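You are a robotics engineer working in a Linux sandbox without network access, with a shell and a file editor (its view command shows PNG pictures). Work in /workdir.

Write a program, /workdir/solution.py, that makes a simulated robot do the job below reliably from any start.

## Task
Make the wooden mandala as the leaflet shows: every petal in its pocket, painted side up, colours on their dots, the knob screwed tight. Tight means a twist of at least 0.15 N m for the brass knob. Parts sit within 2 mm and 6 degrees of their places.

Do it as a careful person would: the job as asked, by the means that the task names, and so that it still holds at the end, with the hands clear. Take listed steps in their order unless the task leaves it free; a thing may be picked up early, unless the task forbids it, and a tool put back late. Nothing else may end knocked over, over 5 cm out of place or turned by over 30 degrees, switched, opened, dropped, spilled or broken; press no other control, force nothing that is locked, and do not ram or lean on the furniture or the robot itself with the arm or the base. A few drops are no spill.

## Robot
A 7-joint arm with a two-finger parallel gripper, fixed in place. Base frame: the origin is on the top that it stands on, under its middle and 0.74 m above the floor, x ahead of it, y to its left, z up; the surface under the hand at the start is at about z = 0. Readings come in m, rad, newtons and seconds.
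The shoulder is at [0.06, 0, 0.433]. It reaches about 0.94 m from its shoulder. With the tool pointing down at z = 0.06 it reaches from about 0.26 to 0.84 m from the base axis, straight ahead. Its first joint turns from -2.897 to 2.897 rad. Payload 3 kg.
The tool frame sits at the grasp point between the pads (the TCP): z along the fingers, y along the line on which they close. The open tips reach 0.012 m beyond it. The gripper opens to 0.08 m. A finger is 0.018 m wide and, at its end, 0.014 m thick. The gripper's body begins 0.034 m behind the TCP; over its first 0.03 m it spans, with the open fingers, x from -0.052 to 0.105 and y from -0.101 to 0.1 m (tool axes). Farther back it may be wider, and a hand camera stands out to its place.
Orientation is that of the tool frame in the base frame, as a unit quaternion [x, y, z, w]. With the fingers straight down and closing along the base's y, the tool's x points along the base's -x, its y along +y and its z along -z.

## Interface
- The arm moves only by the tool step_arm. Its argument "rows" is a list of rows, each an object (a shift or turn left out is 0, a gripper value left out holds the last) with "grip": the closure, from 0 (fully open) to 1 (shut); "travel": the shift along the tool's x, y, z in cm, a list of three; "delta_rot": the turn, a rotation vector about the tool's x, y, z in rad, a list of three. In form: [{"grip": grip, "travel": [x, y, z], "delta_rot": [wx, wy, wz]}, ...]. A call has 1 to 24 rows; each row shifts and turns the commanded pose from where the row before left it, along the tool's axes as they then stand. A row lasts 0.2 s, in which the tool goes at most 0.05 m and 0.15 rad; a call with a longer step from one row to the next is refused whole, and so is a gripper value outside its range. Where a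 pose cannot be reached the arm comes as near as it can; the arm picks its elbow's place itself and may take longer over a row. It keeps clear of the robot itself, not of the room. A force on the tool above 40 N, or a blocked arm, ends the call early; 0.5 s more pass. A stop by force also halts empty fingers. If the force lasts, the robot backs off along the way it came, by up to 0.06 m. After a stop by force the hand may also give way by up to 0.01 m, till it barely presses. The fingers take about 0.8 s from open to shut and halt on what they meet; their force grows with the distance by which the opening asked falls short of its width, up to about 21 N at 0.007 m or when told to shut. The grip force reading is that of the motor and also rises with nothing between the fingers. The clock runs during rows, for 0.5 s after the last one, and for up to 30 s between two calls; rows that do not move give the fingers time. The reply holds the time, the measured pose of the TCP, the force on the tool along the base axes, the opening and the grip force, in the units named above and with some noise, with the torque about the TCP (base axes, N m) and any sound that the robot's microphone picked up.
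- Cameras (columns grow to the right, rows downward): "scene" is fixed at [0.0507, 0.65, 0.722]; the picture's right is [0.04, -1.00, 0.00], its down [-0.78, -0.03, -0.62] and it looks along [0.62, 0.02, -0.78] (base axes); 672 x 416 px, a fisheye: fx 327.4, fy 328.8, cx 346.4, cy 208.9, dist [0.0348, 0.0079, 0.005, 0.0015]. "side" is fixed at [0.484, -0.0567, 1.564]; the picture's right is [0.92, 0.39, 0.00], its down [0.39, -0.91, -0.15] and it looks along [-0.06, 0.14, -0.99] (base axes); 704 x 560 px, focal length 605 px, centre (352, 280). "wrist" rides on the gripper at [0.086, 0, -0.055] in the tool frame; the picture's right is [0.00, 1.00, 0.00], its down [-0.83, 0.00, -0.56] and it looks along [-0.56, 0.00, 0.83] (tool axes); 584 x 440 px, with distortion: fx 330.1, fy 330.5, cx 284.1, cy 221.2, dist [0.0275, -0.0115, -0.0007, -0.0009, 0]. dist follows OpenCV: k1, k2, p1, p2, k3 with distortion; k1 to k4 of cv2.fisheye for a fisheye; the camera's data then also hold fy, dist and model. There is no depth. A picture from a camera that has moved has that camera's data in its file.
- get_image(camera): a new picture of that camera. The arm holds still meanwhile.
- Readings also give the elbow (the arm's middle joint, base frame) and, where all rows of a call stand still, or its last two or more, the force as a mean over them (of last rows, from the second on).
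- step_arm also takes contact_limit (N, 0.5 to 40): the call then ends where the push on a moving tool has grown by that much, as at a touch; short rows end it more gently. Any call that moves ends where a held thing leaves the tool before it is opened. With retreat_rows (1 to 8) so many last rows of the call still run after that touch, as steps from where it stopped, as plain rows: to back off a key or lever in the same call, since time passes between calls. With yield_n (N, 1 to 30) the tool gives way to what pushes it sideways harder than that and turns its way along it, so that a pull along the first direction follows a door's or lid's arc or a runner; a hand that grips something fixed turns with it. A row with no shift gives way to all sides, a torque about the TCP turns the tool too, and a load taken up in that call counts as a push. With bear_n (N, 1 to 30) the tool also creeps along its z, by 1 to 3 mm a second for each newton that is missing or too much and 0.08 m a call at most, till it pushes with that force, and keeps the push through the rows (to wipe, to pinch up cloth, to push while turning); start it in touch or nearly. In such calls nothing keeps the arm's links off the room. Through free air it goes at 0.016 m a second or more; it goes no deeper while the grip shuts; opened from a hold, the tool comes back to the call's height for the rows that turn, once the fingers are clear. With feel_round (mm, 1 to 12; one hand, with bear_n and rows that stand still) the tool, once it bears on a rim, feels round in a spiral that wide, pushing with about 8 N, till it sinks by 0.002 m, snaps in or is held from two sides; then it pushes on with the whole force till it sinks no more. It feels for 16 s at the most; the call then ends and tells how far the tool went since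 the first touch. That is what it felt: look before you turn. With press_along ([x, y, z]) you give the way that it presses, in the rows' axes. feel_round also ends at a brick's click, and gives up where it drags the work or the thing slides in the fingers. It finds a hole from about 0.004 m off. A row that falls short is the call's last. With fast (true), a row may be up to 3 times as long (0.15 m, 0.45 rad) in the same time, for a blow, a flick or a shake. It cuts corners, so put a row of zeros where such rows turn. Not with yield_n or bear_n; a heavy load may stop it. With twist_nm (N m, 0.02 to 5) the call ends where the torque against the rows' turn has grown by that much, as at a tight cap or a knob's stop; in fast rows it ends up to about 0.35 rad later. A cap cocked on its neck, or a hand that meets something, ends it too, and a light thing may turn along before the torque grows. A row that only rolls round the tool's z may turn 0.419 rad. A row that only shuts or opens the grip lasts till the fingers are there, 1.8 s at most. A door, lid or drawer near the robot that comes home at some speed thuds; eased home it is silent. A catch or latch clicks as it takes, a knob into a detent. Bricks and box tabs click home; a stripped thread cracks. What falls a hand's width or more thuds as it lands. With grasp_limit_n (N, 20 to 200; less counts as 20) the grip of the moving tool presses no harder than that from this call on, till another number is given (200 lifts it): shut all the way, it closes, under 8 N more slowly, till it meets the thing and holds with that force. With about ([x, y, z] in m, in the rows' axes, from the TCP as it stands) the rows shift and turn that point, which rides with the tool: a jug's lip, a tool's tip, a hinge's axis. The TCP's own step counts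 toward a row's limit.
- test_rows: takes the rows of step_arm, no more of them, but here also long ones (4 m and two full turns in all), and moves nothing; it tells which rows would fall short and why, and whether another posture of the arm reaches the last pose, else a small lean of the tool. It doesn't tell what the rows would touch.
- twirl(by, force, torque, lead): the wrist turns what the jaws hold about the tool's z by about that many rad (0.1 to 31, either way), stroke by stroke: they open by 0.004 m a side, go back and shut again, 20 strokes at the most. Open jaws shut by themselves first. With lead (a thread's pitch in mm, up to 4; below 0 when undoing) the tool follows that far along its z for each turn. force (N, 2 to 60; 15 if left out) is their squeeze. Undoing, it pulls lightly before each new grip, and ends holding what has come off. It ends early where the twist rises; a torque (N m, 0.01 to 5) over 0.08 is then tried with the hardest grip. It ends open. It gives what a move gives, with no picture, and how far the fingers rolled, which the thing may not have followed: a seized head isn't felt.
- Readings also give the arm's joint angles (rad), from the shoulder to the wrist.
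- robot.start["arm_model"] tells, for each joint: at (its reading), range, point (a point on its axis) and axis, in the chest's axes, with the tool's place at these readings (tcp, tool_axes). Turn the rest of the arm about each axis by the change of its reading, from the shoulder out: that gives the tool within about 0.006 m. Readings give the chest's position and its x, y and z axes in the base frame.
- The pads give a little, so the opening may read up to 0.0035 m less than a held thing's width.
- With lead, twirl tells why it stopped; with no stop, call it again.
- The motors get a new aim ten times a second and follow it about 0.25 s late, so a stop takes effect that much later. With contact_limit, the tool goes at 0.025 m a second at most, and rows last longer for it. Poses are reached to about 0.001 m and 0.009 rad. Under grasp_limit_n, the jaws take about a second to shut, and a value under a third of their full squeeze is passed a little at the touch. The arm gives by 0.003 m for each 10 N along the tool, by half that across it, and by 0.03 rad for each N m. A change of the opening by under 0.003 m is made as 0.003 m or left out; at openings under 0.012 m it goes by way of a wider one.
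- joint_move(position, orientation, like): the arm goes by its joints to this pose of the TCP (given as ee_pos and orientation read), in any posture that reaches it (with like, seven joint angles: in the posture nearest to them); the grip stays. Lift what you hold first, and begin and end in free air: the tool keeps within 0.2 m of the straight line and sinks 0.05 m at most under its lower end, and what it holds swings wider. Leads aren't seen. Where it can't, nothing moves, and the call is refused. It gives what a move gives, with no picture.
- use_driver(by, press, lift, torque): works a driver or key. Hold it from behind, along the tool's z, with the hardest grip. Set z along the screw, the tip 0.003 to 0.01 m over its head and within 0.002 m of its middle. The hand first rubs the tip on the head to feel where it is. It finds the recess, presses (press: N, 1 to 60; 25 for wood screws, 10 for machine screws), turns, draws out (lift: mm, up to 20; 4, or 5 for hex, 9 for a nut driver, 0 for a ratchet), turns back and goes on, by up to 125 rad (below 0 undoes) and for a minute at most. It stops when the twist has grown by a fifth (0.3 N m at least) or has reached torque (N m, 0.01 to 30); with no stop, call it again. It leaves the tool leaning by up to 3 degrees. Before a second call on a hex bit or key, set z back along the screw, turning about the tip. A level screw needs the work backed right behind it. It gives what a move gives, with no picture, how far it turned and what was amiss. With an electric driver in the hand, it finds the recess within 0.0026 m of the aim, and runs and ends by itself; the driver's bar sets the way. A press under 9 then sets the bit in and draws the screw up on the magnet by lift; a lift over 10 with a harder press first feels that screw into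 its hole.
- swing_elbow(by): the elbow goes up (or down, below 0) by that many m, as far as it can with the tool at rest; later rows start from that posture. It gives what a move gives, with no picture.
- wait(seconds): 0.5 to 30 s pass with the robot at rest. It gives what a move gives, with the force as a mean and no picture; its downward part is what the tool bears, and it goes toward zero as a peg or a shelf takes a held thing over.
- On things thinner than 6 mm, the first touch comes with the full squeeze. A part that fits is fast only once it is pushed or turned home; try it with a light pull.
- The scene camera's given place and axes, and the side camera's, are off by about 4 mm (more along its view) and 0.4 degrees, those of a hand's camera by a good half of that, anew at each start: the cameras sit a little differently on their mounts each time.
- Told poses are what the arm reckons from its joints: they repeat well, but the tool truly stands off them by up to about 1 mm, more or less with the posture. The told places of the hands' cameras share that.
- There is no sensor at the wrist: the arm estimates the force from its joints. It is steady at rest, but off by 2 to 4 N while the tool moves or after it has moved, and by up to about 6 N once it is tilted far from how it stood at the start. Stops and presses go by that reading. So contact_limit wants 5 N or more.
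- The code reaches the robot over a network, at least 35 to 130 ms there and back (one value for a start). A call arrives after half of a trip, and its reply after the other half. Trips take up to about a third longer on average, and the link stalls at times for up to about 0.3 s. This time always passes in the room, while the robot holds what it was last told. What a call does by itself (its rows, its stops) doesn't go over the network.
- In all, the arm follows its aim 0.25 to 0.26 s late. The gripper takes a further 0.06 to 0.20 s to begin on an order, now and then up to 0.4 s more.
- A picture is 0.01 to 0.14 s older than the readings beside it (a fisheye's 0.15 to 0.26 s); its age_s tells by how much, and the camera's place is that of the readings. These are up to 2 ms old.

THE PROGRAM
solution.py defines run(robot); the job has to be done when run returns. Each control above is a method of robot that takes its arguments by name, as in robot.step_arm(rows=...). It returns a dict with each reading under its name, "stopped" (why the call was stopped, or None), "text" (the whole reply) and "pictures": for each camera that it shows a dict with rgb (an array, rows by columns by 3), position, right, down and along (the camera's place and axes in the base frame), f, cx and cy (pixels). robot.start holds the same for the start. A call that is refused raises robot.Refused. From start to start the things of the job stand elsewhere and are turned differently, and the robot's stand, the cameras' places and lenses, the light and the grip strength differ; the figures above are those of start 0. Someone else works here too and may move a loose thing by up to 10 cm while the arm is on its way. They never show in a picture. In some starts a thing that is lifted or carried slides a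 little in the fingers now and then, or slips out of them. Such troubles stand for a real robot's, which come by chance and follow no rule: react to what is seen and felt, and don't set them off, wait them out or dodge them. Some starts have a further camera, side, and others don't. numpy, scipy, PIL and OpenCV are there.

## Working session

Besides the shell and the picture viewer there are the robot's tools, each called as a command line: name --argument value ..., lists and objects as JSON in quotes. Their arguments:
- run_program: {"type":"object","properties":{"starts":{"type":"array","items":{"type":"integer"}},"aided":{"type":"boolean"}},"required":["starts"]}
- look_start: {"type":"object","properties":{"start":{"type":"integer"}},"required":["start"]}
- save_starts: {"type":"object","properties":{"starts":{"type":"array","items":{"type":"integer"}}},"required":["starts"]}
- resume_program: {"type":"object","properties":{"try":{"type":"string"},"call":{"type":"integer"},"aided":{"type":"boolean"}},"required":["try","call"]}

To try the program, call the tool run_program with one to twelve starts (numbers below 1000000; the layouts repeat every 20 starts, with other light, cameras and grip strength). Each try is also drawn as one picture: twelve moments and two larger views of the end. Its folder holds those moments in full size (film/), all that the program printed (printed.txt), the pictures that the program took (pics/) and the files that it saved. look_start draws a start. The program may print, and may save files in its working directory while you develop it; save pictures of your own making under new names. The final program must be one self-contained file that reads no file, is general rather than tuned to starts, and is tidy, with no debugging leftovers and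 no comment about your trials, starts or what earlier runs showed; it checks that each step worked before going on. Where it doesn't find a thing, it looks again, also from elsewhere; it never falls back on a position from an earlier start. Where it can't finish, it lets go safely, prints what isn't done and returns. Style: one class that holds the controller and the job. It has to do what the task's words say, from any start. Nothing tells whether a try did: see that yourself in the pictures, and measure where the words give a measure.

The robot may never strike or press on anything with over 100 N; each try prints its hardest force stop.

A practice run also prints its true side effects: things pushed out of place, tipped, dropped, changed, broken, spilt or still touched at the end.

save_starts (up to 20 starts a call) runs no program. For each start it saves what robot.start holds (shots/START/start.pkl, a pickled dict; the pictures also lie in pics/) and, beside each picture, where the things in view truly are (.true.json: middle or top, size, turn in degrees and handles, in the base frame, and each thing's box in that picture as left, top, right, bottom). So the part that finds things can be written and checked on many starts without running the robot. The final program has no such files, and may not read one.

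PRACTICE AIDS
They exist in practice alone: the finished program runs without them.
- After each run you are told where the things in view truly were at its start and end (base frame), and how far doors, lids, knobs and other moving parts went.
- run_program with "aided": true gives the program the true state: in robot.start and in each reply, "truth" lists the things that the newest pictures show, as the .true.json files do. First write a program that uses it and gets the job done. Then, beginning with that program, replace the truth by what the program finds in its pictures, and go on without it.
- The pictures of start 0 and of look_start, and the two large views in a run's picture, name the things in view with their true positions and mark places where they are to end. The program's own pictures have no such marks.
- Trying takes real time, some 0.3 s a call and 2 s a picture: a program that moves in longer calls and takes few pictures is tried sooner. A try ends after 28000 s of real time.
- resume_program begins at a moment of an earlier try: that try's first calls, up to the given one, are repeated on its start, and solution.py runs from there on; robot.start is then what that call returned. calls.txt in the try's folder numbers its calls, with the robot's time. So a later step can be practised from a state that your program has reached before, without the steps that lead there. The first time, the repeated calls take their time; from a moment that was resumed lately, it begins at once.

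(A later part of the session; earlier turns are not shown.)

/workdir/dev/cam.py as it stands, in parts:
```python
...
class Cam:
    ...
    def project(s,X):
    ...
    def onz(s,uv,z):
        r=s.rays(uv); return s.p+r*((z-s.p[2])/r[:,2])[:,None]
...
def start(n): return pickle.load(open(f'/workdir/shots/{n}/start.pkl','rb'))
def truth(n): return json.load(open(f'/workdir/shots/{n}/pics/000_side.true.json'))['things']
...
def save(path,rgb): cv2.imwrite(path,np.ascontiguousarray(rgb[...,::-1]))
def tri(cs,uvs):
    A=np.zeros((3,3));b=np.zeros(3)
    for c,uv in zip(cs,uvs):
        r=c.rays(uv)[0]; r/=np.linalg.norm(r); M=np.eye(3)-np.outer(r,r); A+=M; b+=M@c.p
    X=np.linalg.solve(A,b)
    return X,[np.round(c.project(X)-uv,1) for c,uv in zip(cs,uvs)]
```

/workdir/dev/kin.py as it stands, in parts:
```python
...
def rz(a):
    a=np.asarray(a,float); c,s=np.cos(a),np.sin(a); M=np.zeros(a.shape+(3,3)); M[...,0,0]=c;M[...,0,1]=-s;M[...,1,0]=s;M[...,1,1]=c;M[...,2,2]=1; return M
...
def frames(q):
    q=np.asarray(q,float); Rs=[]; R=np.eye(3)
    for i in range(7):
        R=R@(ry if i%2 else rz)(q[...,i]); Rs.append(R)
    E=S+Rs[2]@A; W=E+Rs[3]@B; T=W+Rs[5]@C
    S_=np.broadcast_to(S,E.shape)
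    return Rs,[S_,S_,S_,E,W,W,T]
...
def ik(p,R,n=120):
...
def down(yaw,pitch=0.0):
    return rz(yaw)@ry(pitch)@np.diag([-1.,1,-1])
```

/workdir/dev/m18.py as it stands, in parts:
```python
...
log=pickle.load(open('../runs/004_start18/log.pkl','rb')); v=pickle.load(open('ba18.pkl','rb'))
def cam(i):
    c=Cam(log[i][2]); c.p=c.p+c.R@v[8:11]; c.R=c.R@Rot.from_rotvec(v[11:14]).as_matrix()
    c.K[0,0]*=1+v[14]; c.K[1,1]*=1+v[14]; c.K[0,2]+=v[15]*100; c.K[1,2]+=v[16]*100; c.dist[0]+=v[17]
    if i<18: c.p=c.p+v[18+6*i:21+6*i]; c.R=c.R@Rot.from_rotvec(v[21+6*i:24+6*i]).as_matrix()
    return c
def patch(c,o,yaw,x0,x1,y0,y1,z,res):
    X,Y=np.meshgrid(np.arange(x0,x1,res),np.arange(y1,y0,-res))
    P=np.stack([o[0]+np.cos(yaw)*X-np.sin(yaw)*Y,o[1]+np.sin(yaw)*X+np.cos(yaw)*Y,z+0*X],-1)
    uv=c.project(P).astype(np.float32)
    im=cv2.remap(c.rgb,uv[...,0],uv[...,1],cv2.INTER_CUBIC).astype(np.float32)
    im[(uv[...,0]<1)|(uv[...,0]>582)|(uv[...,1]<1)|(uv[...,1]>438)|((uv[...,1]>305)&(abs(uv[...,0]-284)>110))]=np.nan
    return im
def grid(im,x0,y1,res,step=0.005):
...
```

View /workdir/v/a.png

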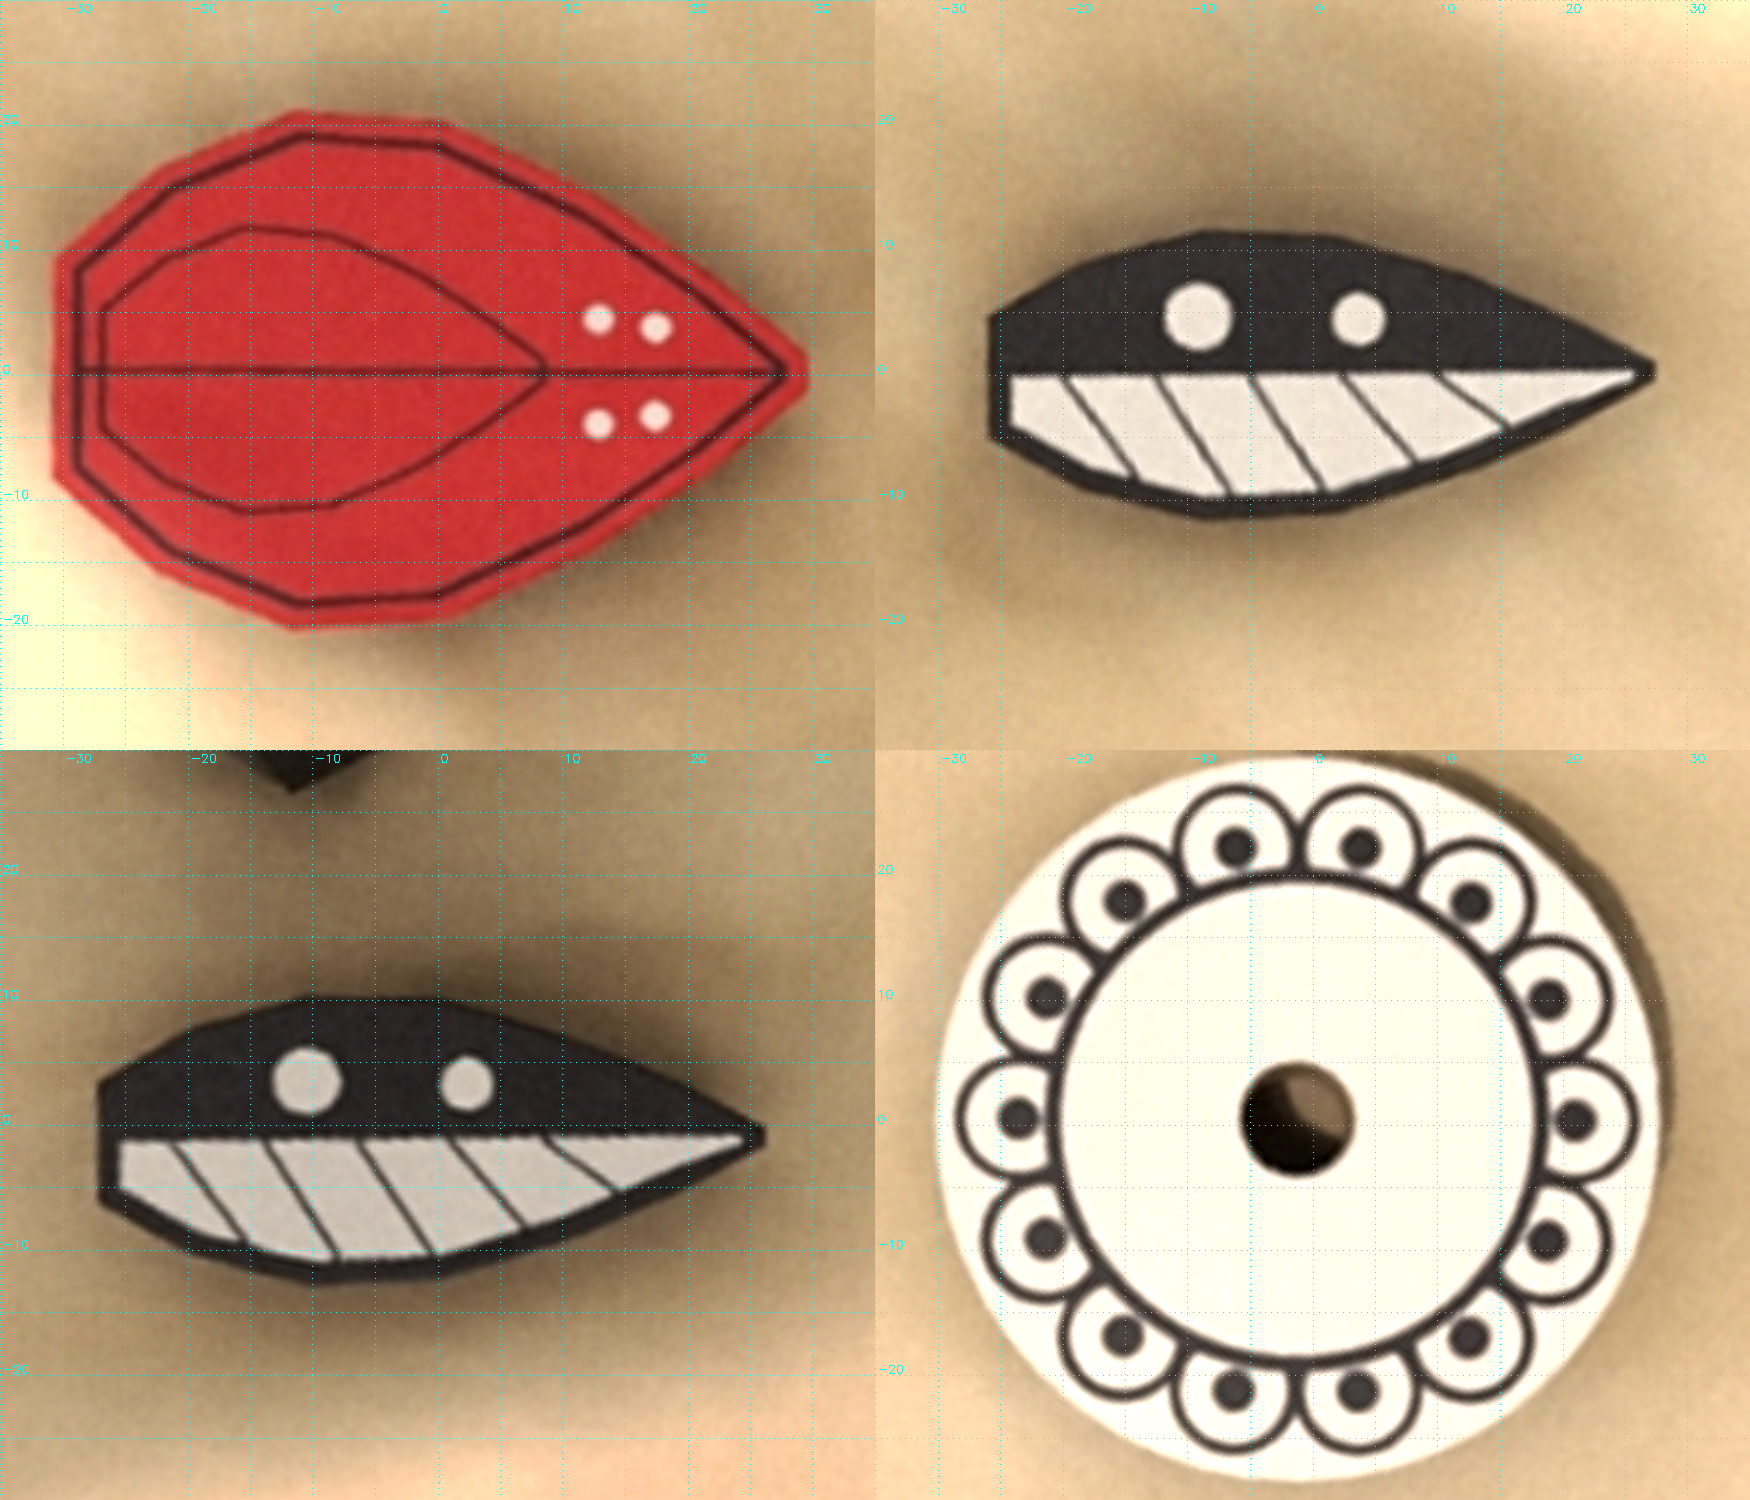

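```bash
cd /workdir/dev; cat > t9.py <<'EOF'
from m18 import *
ims=[]
for i in (18,19,20,33):
    im=cv2.resize(log[i][2]['rgb'],None,fx=1.5,fy=1.5,interpolation=cv2.INTER_CUBIC); ims.append(im)
save('../v/a.png',np.vstack([np.hstack(ims[:2]),np.hstack(ims[2:])]))
EOF
python3 t9.py
```

```text
(no output)
```

View /workdir/v/a.png

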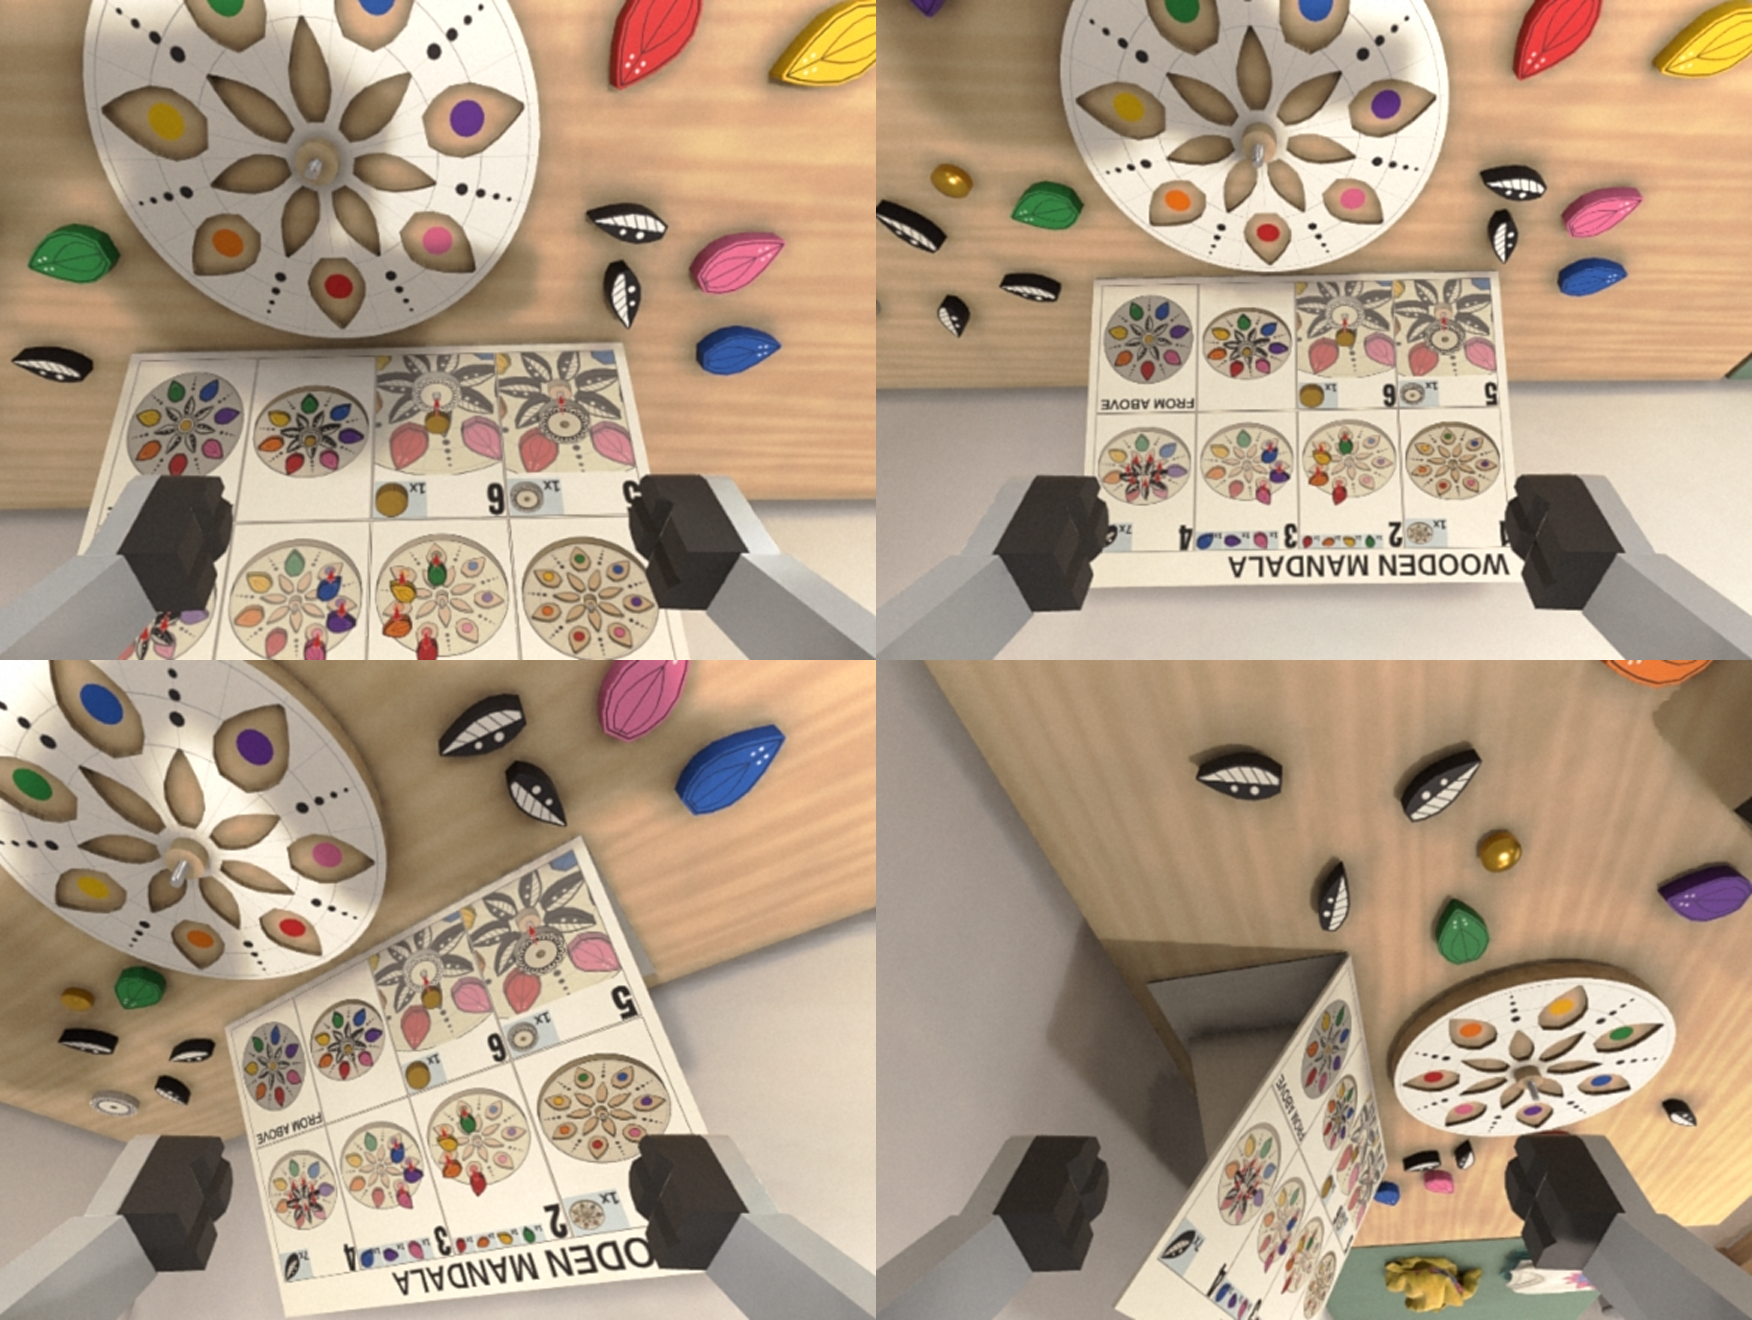

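```bash
cd /workdir/dev; cat > t10.py <<'EOF'
from m18 import *
def px(k,x,y):
    x-=876*(k%2); y-=660*(k//2); return np.array([(x+0.5)/1.5-0.5,(y+0.5)/1.5-0.5])
C=[cam(i) for i in (18,19,20,33)]
pts={'botR':[(0,131,353),(1,1094,277),(2,225,1027),(3,1347,953)],'botL':[(0,623,343),(1,1498,271),(2,583,836)],'topR':[(2,287,1316),(3,1115,1307)],'footR':[(3,1147,983)],'footL':[(2,657,974)],
'mid':[(0,371,518),(1,1297,410),(2,411,1094)]}
X={}
for n,l in pts.items():
    if len(l)==1: X[n]=C[l[0][0]].onz(px(*l[0]),0.001)[0]; print(n,X[n]); continue
    X[n],e=tri([C[k] for k,_,_ in l],[px(*a) for a in l]); print(n,np.round(X[n],4),e)
u=X['botR']-X['botL']; print('width',np.linalg.norm(u),np.degrees(np.arctan2(u[1],u[0]))); u/=np.linalg.norm(u)
w=X['topR']-X['botR']; print('len',np.linalg.norm(w),np.degrees(np.arcsin(w[2]/np.linalg.norm(w))),w@u)
m=(X['botR']+X['botL'])/2; n=np.cross([0,0,1],u)
for k in X: print(k,np.round([(X[k]-m)@u,(X[k]-m)@n,X[k][2]],4))
print('board',(np.r_[v[:2],0]-m)@u,(np.r_[v[:2],0]-m)@n)
for k,p in [(1,(900,388)),(1,(1700,380)),(0,(20,508)),(0,(860,498)),(3,(950,700)),(3,(1140,1000))]:
    P=C[k].onz(px(k,*p),0)[0]; print('edge',(P-m)@u,(P-m)@n)
w=X['mid']-m; w-=u*(w@u); w/=np.linalg.norm(w); print('slope',np.degrees(np.arcsin(w[2])))
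U,V=np.meshgrid(np.arange(-0.23,0.23,0.0004),np.arange(0.32,-0.02,-0.0004))
P=m+U[...,None]*u+V[...,None]*w
uv=C[1].project(P).astype(np.float32); a=cv2.remap(C[1].rgb,uv[...,0],uv[...,1],cv2.INTER_CUBIC)
save('../v/a.png',grid(a,-0.23,0.32,0.0004,0.01))
EOF
python3 t10.py
```

```text
botR [ 0.3914 -0.2035  0.0022] [array([0.8, 0.3]), array([-0.6,  1. ]), array([-0. , -0.7]), array([ 0.6, -0.3])]
botL [0.6866 0.1    0.0035] [array([-0. ,  0.1]), array([-0.1,  0.3]), array([-0.1, -0.6])]
topR [ 0.5007 -0.3049  0.2643] [array([-0. , -0.6]), array([-0.4,  1.1])]
footR [ 0.52844136 -0.33503171  0.001     ]
footL [ 0.82713236 -0.03846909  0.001     ]
mid [ 0.5898 -0.1008  0.1221] [array([0.6, 0.9]), array([-0.3, -0.6]), array([-0.2,  0.1])]
width 0.42335843185326033 -134.19806745116674
len 0.3015134029270146 60.36720730528857 -0.004242970536403988
botR [ 0.2117 -0.      0.0022]
botL [-0.2117 -0.      0.0035]
topR [0.2074 0.149  0.2643]
footR [0.2105 0.1899 0.001 ]
footL [-0.2104  0.1973  0.001 ]
mid [-0.0006  0.0706  0.1221]
board 0.021262087600625555 -0.16635113902540435
edge 0.5494498208785653 0.20666919092685834
edge -0.5487464513530972 0.2200335421218869
edge 0.40935073240701014 0.20762537469130762
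edge -0.5111791466823506 0.21813935753871183
edge 0.4531026144618595 0.20628204266159353
edge 0.18919572701656215 0.20676642865406775
slope 59.385511469354206
```

View /workdir/v/a.png

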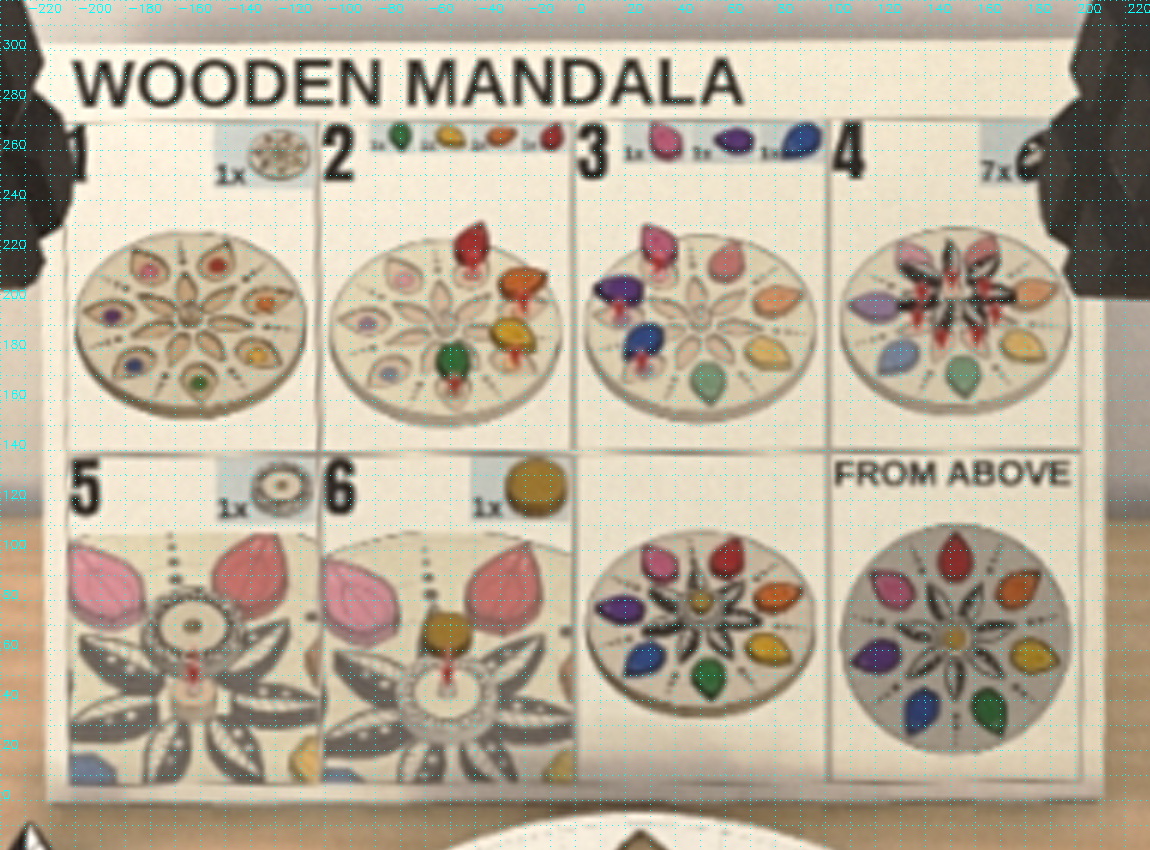

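```bash
cd /workdir/dev; cat > t11.py <<'EOF'
from m18 import *
# pocket floor height from the colour dots
for k in range(7):
    a=v[2]+np.pi/7+k*2*np.pi/7; o=v[:2]+0.094*np.array([np.cos(a),np.sin(a)]); cs=[];us=[];col=[]
    for i in range(1,12):
        c=cam(i); p=patch(c,o,0,-0.014,0.014,-0.014,0.014,0.016,2e-4)
        if np.isnan(p).any(): continue
        q=p/p.sum(2,keepdims=True); d=np.linalg.norm(q-q[65:75,65:75].mean((0,1)),axis=2); m=d<0.5*np.median(d[:,:5])
        n,lab,st,ce=cv2.connectedComponentsWithStats(m.astype(np.uint8)); j=lab[70,70]
        cs.append(c); us.append(c.project(np.r_[o[0]-0.014+ce[j,0]*2e-4,o[1]+0.014-ce[j,1]*2e-4,0.016])); col.append(p[70,70]); r=np.sqrt(st[j,4]/np.pi)*0.2
    X,e=tri(cs,us); print(k,np.round(np.hypot(*(X[:2]-v[:2])),4),X[2].round(4),r.round(1),np.mean(col,0).round())
def vert(c,o,z0,z1,h,res=1e-4):
    d=np.r_[o[:2]-c.p[:2],0]; d/=np.linalg.norm(d); t=np.cross([0,0,1],d)
    U,Z=np.meshgrid(np.arange(-h,h,res),np.arange(z1,z0,-res))
    uv=c.project(np.r_[o[:2],0]+U[...,None]*t+Z[...,None]*[0,0,1]).astype(np.float32)
    return grid(cv2.remap(c.rgb,uv[...,0],uv[...,1],cv2.INTER_CUBIC)*1.2,-h,z1,res)
T=truth(18)
o=np.array(T[15]['centre'])
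save('../v/a.png',np.hstack([vert(cam(16),v[:2],0.0,0.08,0.02),vert(cam(17),v[:2],0.0,0.08,0.02),vert(cam(38),o,-0.03,0.05,0.02),vert(cam(33),o,-0.03,0.05,0.02)]))
for i,o in ((16,v),(17,v),(38,o),(33,o)):
    c=cam(i); print(np.degrees(np.arctan2(c.p[2]-0.03,np.hypot(*(c.p[:2]-o[:2])))))
EOF
python3 t11.py
```

```text
0 0.0965 0.0169 10.7 [100.  55. 130.]
1 0.0965 0.0169 10.2 [ 51.  85. 152.]
2 0.0965 0.0169 10.5 [ 48. 115.  57.]
3 0.0965 0.0169 10.8 [181. 135.  16.]
4 0.0965 0.0169 10.7 [159.  77.  17.]
5 0.0965 0.0169 10.7 [142.  30.  29.]
6 0.0965 0.0169 10.8 [188.  88. 115.]
41.44868261910801
43.55719593427112
51.651052294737354
51.713833046706874
```

View /workdir/v/a.png

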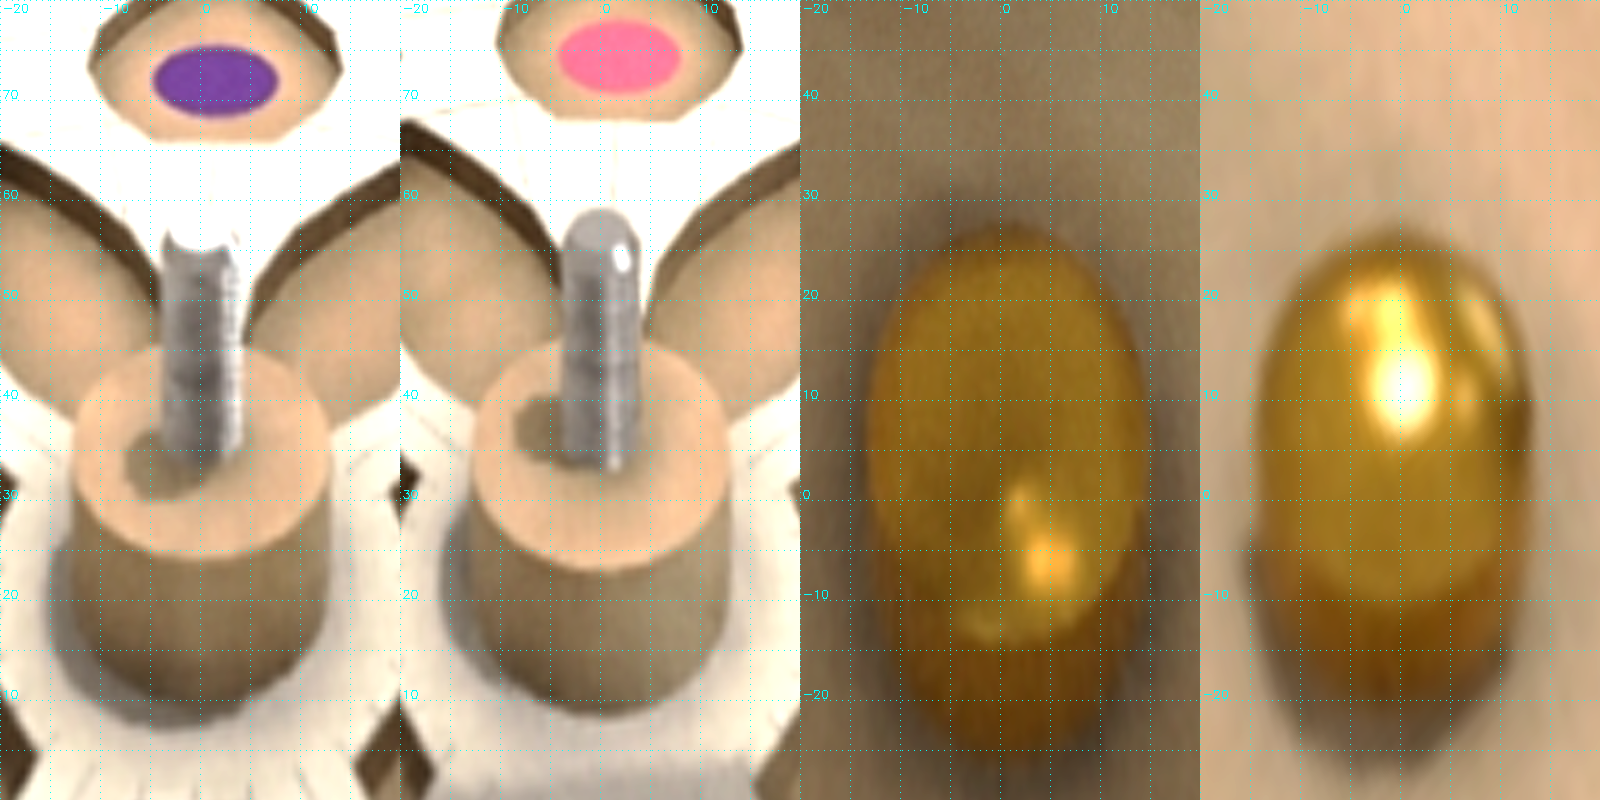

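```bash
cd /workdir/dev; cat > exp_head.py <<'EOF'
import pickle
class X:
    def __init__(s,robot): s.robot=robot; s.r=robot.start; s.log=[]
    def pose(s): return np.array(s.r['ee_pos']),Rot.from_quat(s.r['orientation']).as_matrix()
    def show(s,tag,p=None,R=None):
        P,Q=s.pose(); r=s.r
        e='' if p is None else f'err {np.round((P-p)*1e3,2)} {np.round(Rot.from_matrix(Q@R.T).as_rotvec()*1e3,1)}'
        extra=[l for l in r['text'].split('\n') if l.split(':')[0] not in ('clock','ee_pos','orientation','force','moment','finger_gap','grasp_force','joint angles','elbow','chest position','chest axes',"joints allow a turn about the tool's z of")]
        print(tag,r['clock'],r['ee_pos'],e,'F',r['force'],r['moment'],'gap',r['finger_gap'],r['grasp_force'],r['stopped'],extra)
    def go(s,p,R,tag='go'):
        p=np.array(p,float); q=ik(p,R,400); Rs,P=frames(q)
        q=q[np.argmin(0.15*np.abs(q-s.r['joint angles']).max(1)+0.3*np.abs(q[:,2])-4*P[3][:,2]+0.2*abs(q[:,4]))]
        s.r=s.robot.joint_move(position=p.tolist(),orientation=Rot.from_matrix(R).as_quat().tolist(),like=q.tolist()); s.show(tag,p,R)
    def lin(s,p,R,step=0.02,tag='lin',hold=0,**kw):
        p=np.array(p,float); P,Q=s.pose(); w=Rot.from_matrix(Q.T@R).as_rotvec()
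        n=int(max(1,np.ceil(np.linalg.norm(p-P)/step),np.ceil(np.linalg.norm(w)/0.1))); rows=[]
        for i in range(n):
            rows.append({'travel':((Q@Rot.from_rotvec(w*i/n).as_matrix()).T@(p-P)/n*100).tolist(),'delta_rot':(w/n).tolist()})
        s.r=s.robot.step_arm(rows=rows+[{}]*hold,**kw); s.show(tag,p,R)
    def grip(s,g,**kw): s.r=s.robot.step_arm(rows=[{'grip':g}],**kw); s.show(f'grip {g}')
    def pic(s,tag):
        g=s.robot.get_image(camera='wrist'); s.log.append((tag,s.r,g['pictures']['wrist'],g.get('truth'))); pickle.dump(s.log,open('log.pkl','wb'))
        return g
EOF
cat kin.py exp_head.py > ../solution.py; cat >> ../solution.py <<'EOF'
def run(robot):
    x=X(robot); T=robot.start['truth']; C=np.array([0.40493,0.04897,0]); a0=0.5627
    Z=np.array([0,0,1.])
    p=np.array([0.45,0.15,0.12]); R=down(0.3); x.go(p,R)
    for i in range(3): x.lin(p,R,tag='fix')
    x.r=robot.wait(seconds=2); x.show('wait',p,R)
    for d in ([0.0003,0,0],[0,0.0003,0],[0.001,0,0],[0,0,-0.01],[0,0,-0.01],[0,0,0.01],[0,0.005,0]):
        p=p+d; x.lin(p,R,tag=str(d)); x.lin(p,R,tag='   fix',hold=2)
    def move(t,xo,zg,tgt,yaw,h,tilt=0.0,flip=0):
        c=np.array(t['centre'])*[1,1,0]; y=np.radians(t['yaw']); R=down(y+flip,tilt)
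        p=c+rz(y)@[xo,0,zg]
        x.go(p+0.06*Z,R); x.pic('pre'); x.lin(p,R,step=0.01); x.lin(p,R); x.pic('at'); x.grip(1); x.pic('shut')
        x.lin(p+0.07*Z,R); x.pic('lifted')
        R=down(yaw+flip,tilt); p=tgt+rz(yaw)@[xo,0,zg]+h*Z
        x.go(p+0.05*Z,R); x.lin(p+0.026*Z,R); x.lin(p+0.026*Z,R); x.pic('over')
        x.lin(p+0.012*Z,R)
        x.lin(p-0.003*Z,R,step=0.001,contact_limit=6,tag='insert'); x.pic('in')
        return p,R
    a=a0+np.pi/7+5*2*np.pi/7
    p,R=move(T[0],-0.007,0.0195,C+rz(a)@[0.1003,0,0],a,0.017)
    x.grip(0.35); x.lin(p+0.05*Z,R); print(x.pic('after')['truth'][0])
    a=a0
    x.grip(0.5)
    p,R=move(T[7],0.0,0.0195,C+rz(a)@[0.0488,0,0],a,0.017,tilt=0.3)
    x.grip(0.65); x.lin(p+0.05*Z,R); print(x.pic('after')['truth'][7])
    x.grip(0)
    t=dict(T[14]); t['yaw']=-60
    p,R=move(t,0,0.0145,C,-0.5,0.036)
    x.grip(0.1); x.lin(p+0.05*Z,R); print(x.pic('after')['truth'][14])
    t=dict(T[15]); t['yaw']=-100
    x.grip(0.4)
    p,R=move(t,0,0.0135,C,-0.5,0.048)
    x.r=robot.twirl(by=6.28,force=15,torque=0.2,lead=1.25); x.show('twirl'); print(x.pic('tw')['truth'][15])
    for k in range(3):
        x.r=robot.twirl(by=25,force=15,torque=0.2,lead=1.25); x.show('twirl'); print(x.pic('tw')['truth'][15])
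    x.lin(p+0.06*Z,x.pose()[1]); x.pic('end')
EOF
```

```text
(no output)
```

run_program --starts '[18]' --aided true

```text
start 18: the program ran to its end; ended at 288 s after 105 calls; force stops 0; side effects: none; picture: runs/005_start18/film.png
truly, at the start (base frame, m): red petal middle [0.501, 0.235, 0.008], turned -72.0 degrees; orange petal middle [0.117, -0.204, 0.008], turned -42.0 degrees; yellow petal middle [0.586, 0.306, 0.008], turned -109.0 degrees; green petal middle [0.317, -0.143, 0.008], turned -124.0 degrees; blue petal middle [0.757, 0.164, 0.008], turned 60.0 degrees; purple petal middle [0.186, -0.015, 0.008], turned -56.0 degrees; pink petal middle [0.677, 0.203, 0.008], turned 79.0 degrees; dotted petal middle [0.363, 0.298, 0.01], turned 89.0 degrees; dotted petal middle [0.347, -0.252, 0.01], turned -155.0 degrees; dotted petal middle [0.59, 0.161, 0.01], turned -146.0 degrees; dotted petal middle [0.238, -0.248, 0.01], turned 167.0 degrees; dotted petal middle [0.641, 0.125, 0.01], turned -29.0 degrees; dotted petal middle [0.307, -0.358, 0.01], turned -60.0 degrees; dotted petal middle [0.55, 0.422, 0.01], turned -33.0 degrees; scalloped disc middle [0.216, -0.419, 0.006], turned -138.0 degrees; brass knob middle [0.25, -0.173, 0.009], turned 117.0 degrees
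truly, at the end (base frame, m): red petal middle [0.473, -0.023, 0.025], turned -44.0 degrees; orange petal middle [0.117, -0.204, 0.008], turned -42.0 degrees; yellow petal middle [0.586, 0.306, 0.008], turned -109.0 degrees; green petal middle [0.317, -0.143, 0.008], turned -124.0 degrees; blue petal middle [0.757, 0.164, 0.008], turned 60.0 degrees; purple petal middle [0.186, -0.015, 0.008], turned -56.0 degrees; pink petal middle [0.677, 0.203, 0.008], turned 79.0 degrees; dotted petal middle [0.443, 0.073, 0.027], turned 33.0 degrees; dotted petal middle [0.347, -0.252, 0.01], turned -155.0 degrees; dotted petal middle [0.59, 0.161, 0.01], turned -146.0 degrees; dotted petal middle [0.238, -0.248, 0.01], turned 167.0 degrees; dotted petal middle [0.641, 0.125, 0.01], turned -29.0 degrees; dotted petal middle [0.307, -0.358, 0.01], turned -60.0 degrees; dotted petal middle [0.55, 0.422, 0.01], turned -33.0 degrees; scalloped disc middle [0.402, 0.047, 0.042], turned -106.0 degrees; brass knob middle [0.401, 0.047, 0.057], turned 177.0 degrees
, 0.01, 0.09] gap 0.0265 39.4 None []
lin 99.5 [0.4041, 0.0482, 0.0872] err [-0.83 -0.77 -0.3 ] [2.9 3.4 5.2] F [-1.3, -0.2, -0.4] [0.03, -0.19, 0.15] gap 0.0265 39.3 None []
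lin 100.4 [0.4057, 0.0492, 0.087] err [ 0.77  0.23 -0.5 ] [-4.9 -2.9 -5.5] F [-1.7, 1.0, -1.8] [-0.16, -0.22, 0.07] gap 0.0265 39.0 None []
lin 101.4 [0.4051, 0.0488, 0.0736] err [ 0.17 -0.17  0.1 ] [2.4 1.4 7.1] F [-0.4, -0.1, -1.2] [0.05, -0.01, 0.26] gap 0.0265 39.5 None []
insert 103.2 [0.4044, 0.0487, 0.0696] err [-0.53 -0.27 11.1 ] [1.  3.9 7.1] F [-2.6, -0.1, -1.4] [0.02, -0.05, 0.19] gap 0.0265 38.9 stopped in row 6: the force on the tool changed by as much as was asked; the commanded pose now lies on the row's line, as far along as the tool got ["stopped in row 6: the force on the tool changed by as much as was asked; the commanded pose now lies on the row's line, as far along as the tool got"]
twirl 131.4 [0.4048, 0.0492, 0.0685]  F [-0.1, 1.1, -0.2] [-0.02, -0.06, 0.13] gap 0.0416 0.2 None ['mean force: [0.01, 1.17, -0.22]', 'fingers rolled: 6.283', 'strokes: 4']
{'name': 'brass knob', 'centre': [0.405, 0.048, 0.063], 'size': [0.028, 0.028, 0.017], 'yaw': -171.0, 'tilt': 0, 'foot_top_z': [0.055, 0.072]}
twirl 195.0 [0.4048, 0.0488, 0.0653]  F [0.7, 0.7, 0.6] [0.01, 0.07, 0.07] gap 0.0416 0.1 None ['mean force: [0.81, 0.46, 0.06]', 'fingers rolled: 17.802', 'strokes: 7']
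{'name': 'brass knob', 'centre': [0.404, 0.048, 0.06], 'size': [0.028, 0.028, 0.017], 'yaw': -112.0, 'tilt': 0, 'foot_top_z': [0.051, 0.068]}
twirl 272.3 [0.4025, 0.0483, 0.0611]  F [-0.3, 0.4, -1.8] [-0.08, 0.16, 0.15] gap 0.0413 0.1 the twist at the wrist rose to the torque asked for ['mean force: [-0.19, 0.3, -1.73]', 'fingers rolled: 13.701', 'strokes: 8', 'stopped: the twist at the wrist rose to the torque asked for']
{'name': 'brass knob', 'centre': [0.401, 0.047, 0.057], 'size': [0.028, 0.028, 0.017], 'yaw': 177.0, 'tilt': 0, 'foot_top_z': [0.048, 0.065]}
twirl 286.5 [0.4026, 0.0478, 0.0608]  F [-0.7, 1.2, -1.2] [0.08, -0.07, 0.03] gap 0.043 0.0 the twist at the wrist rose to the torque asked for ['mean force: [-0.59, 1.14, -1.16]', 'fingers rolled: 0.384', 'strokes: 2', 'stopped: the twist at the wrist rose to the torque asked for']
{'name': 'brass knob', 'centre': [0.401, 0.047, 0.057], 'size': [0.028, 0.028, 0.017], 'yaw': 177.0, 'tilt': 0, 'foot_top_z': [0.048, 0.065]}
lin 288.1 [0.4039, 0.049, 0.1215] err [-1.03  0.03  0.  ] [0. 0. 0.] F [0.5, 1.4, -0.9] [-0.15, 0.08, 0.03] gap 0.043 0.1 None []
```

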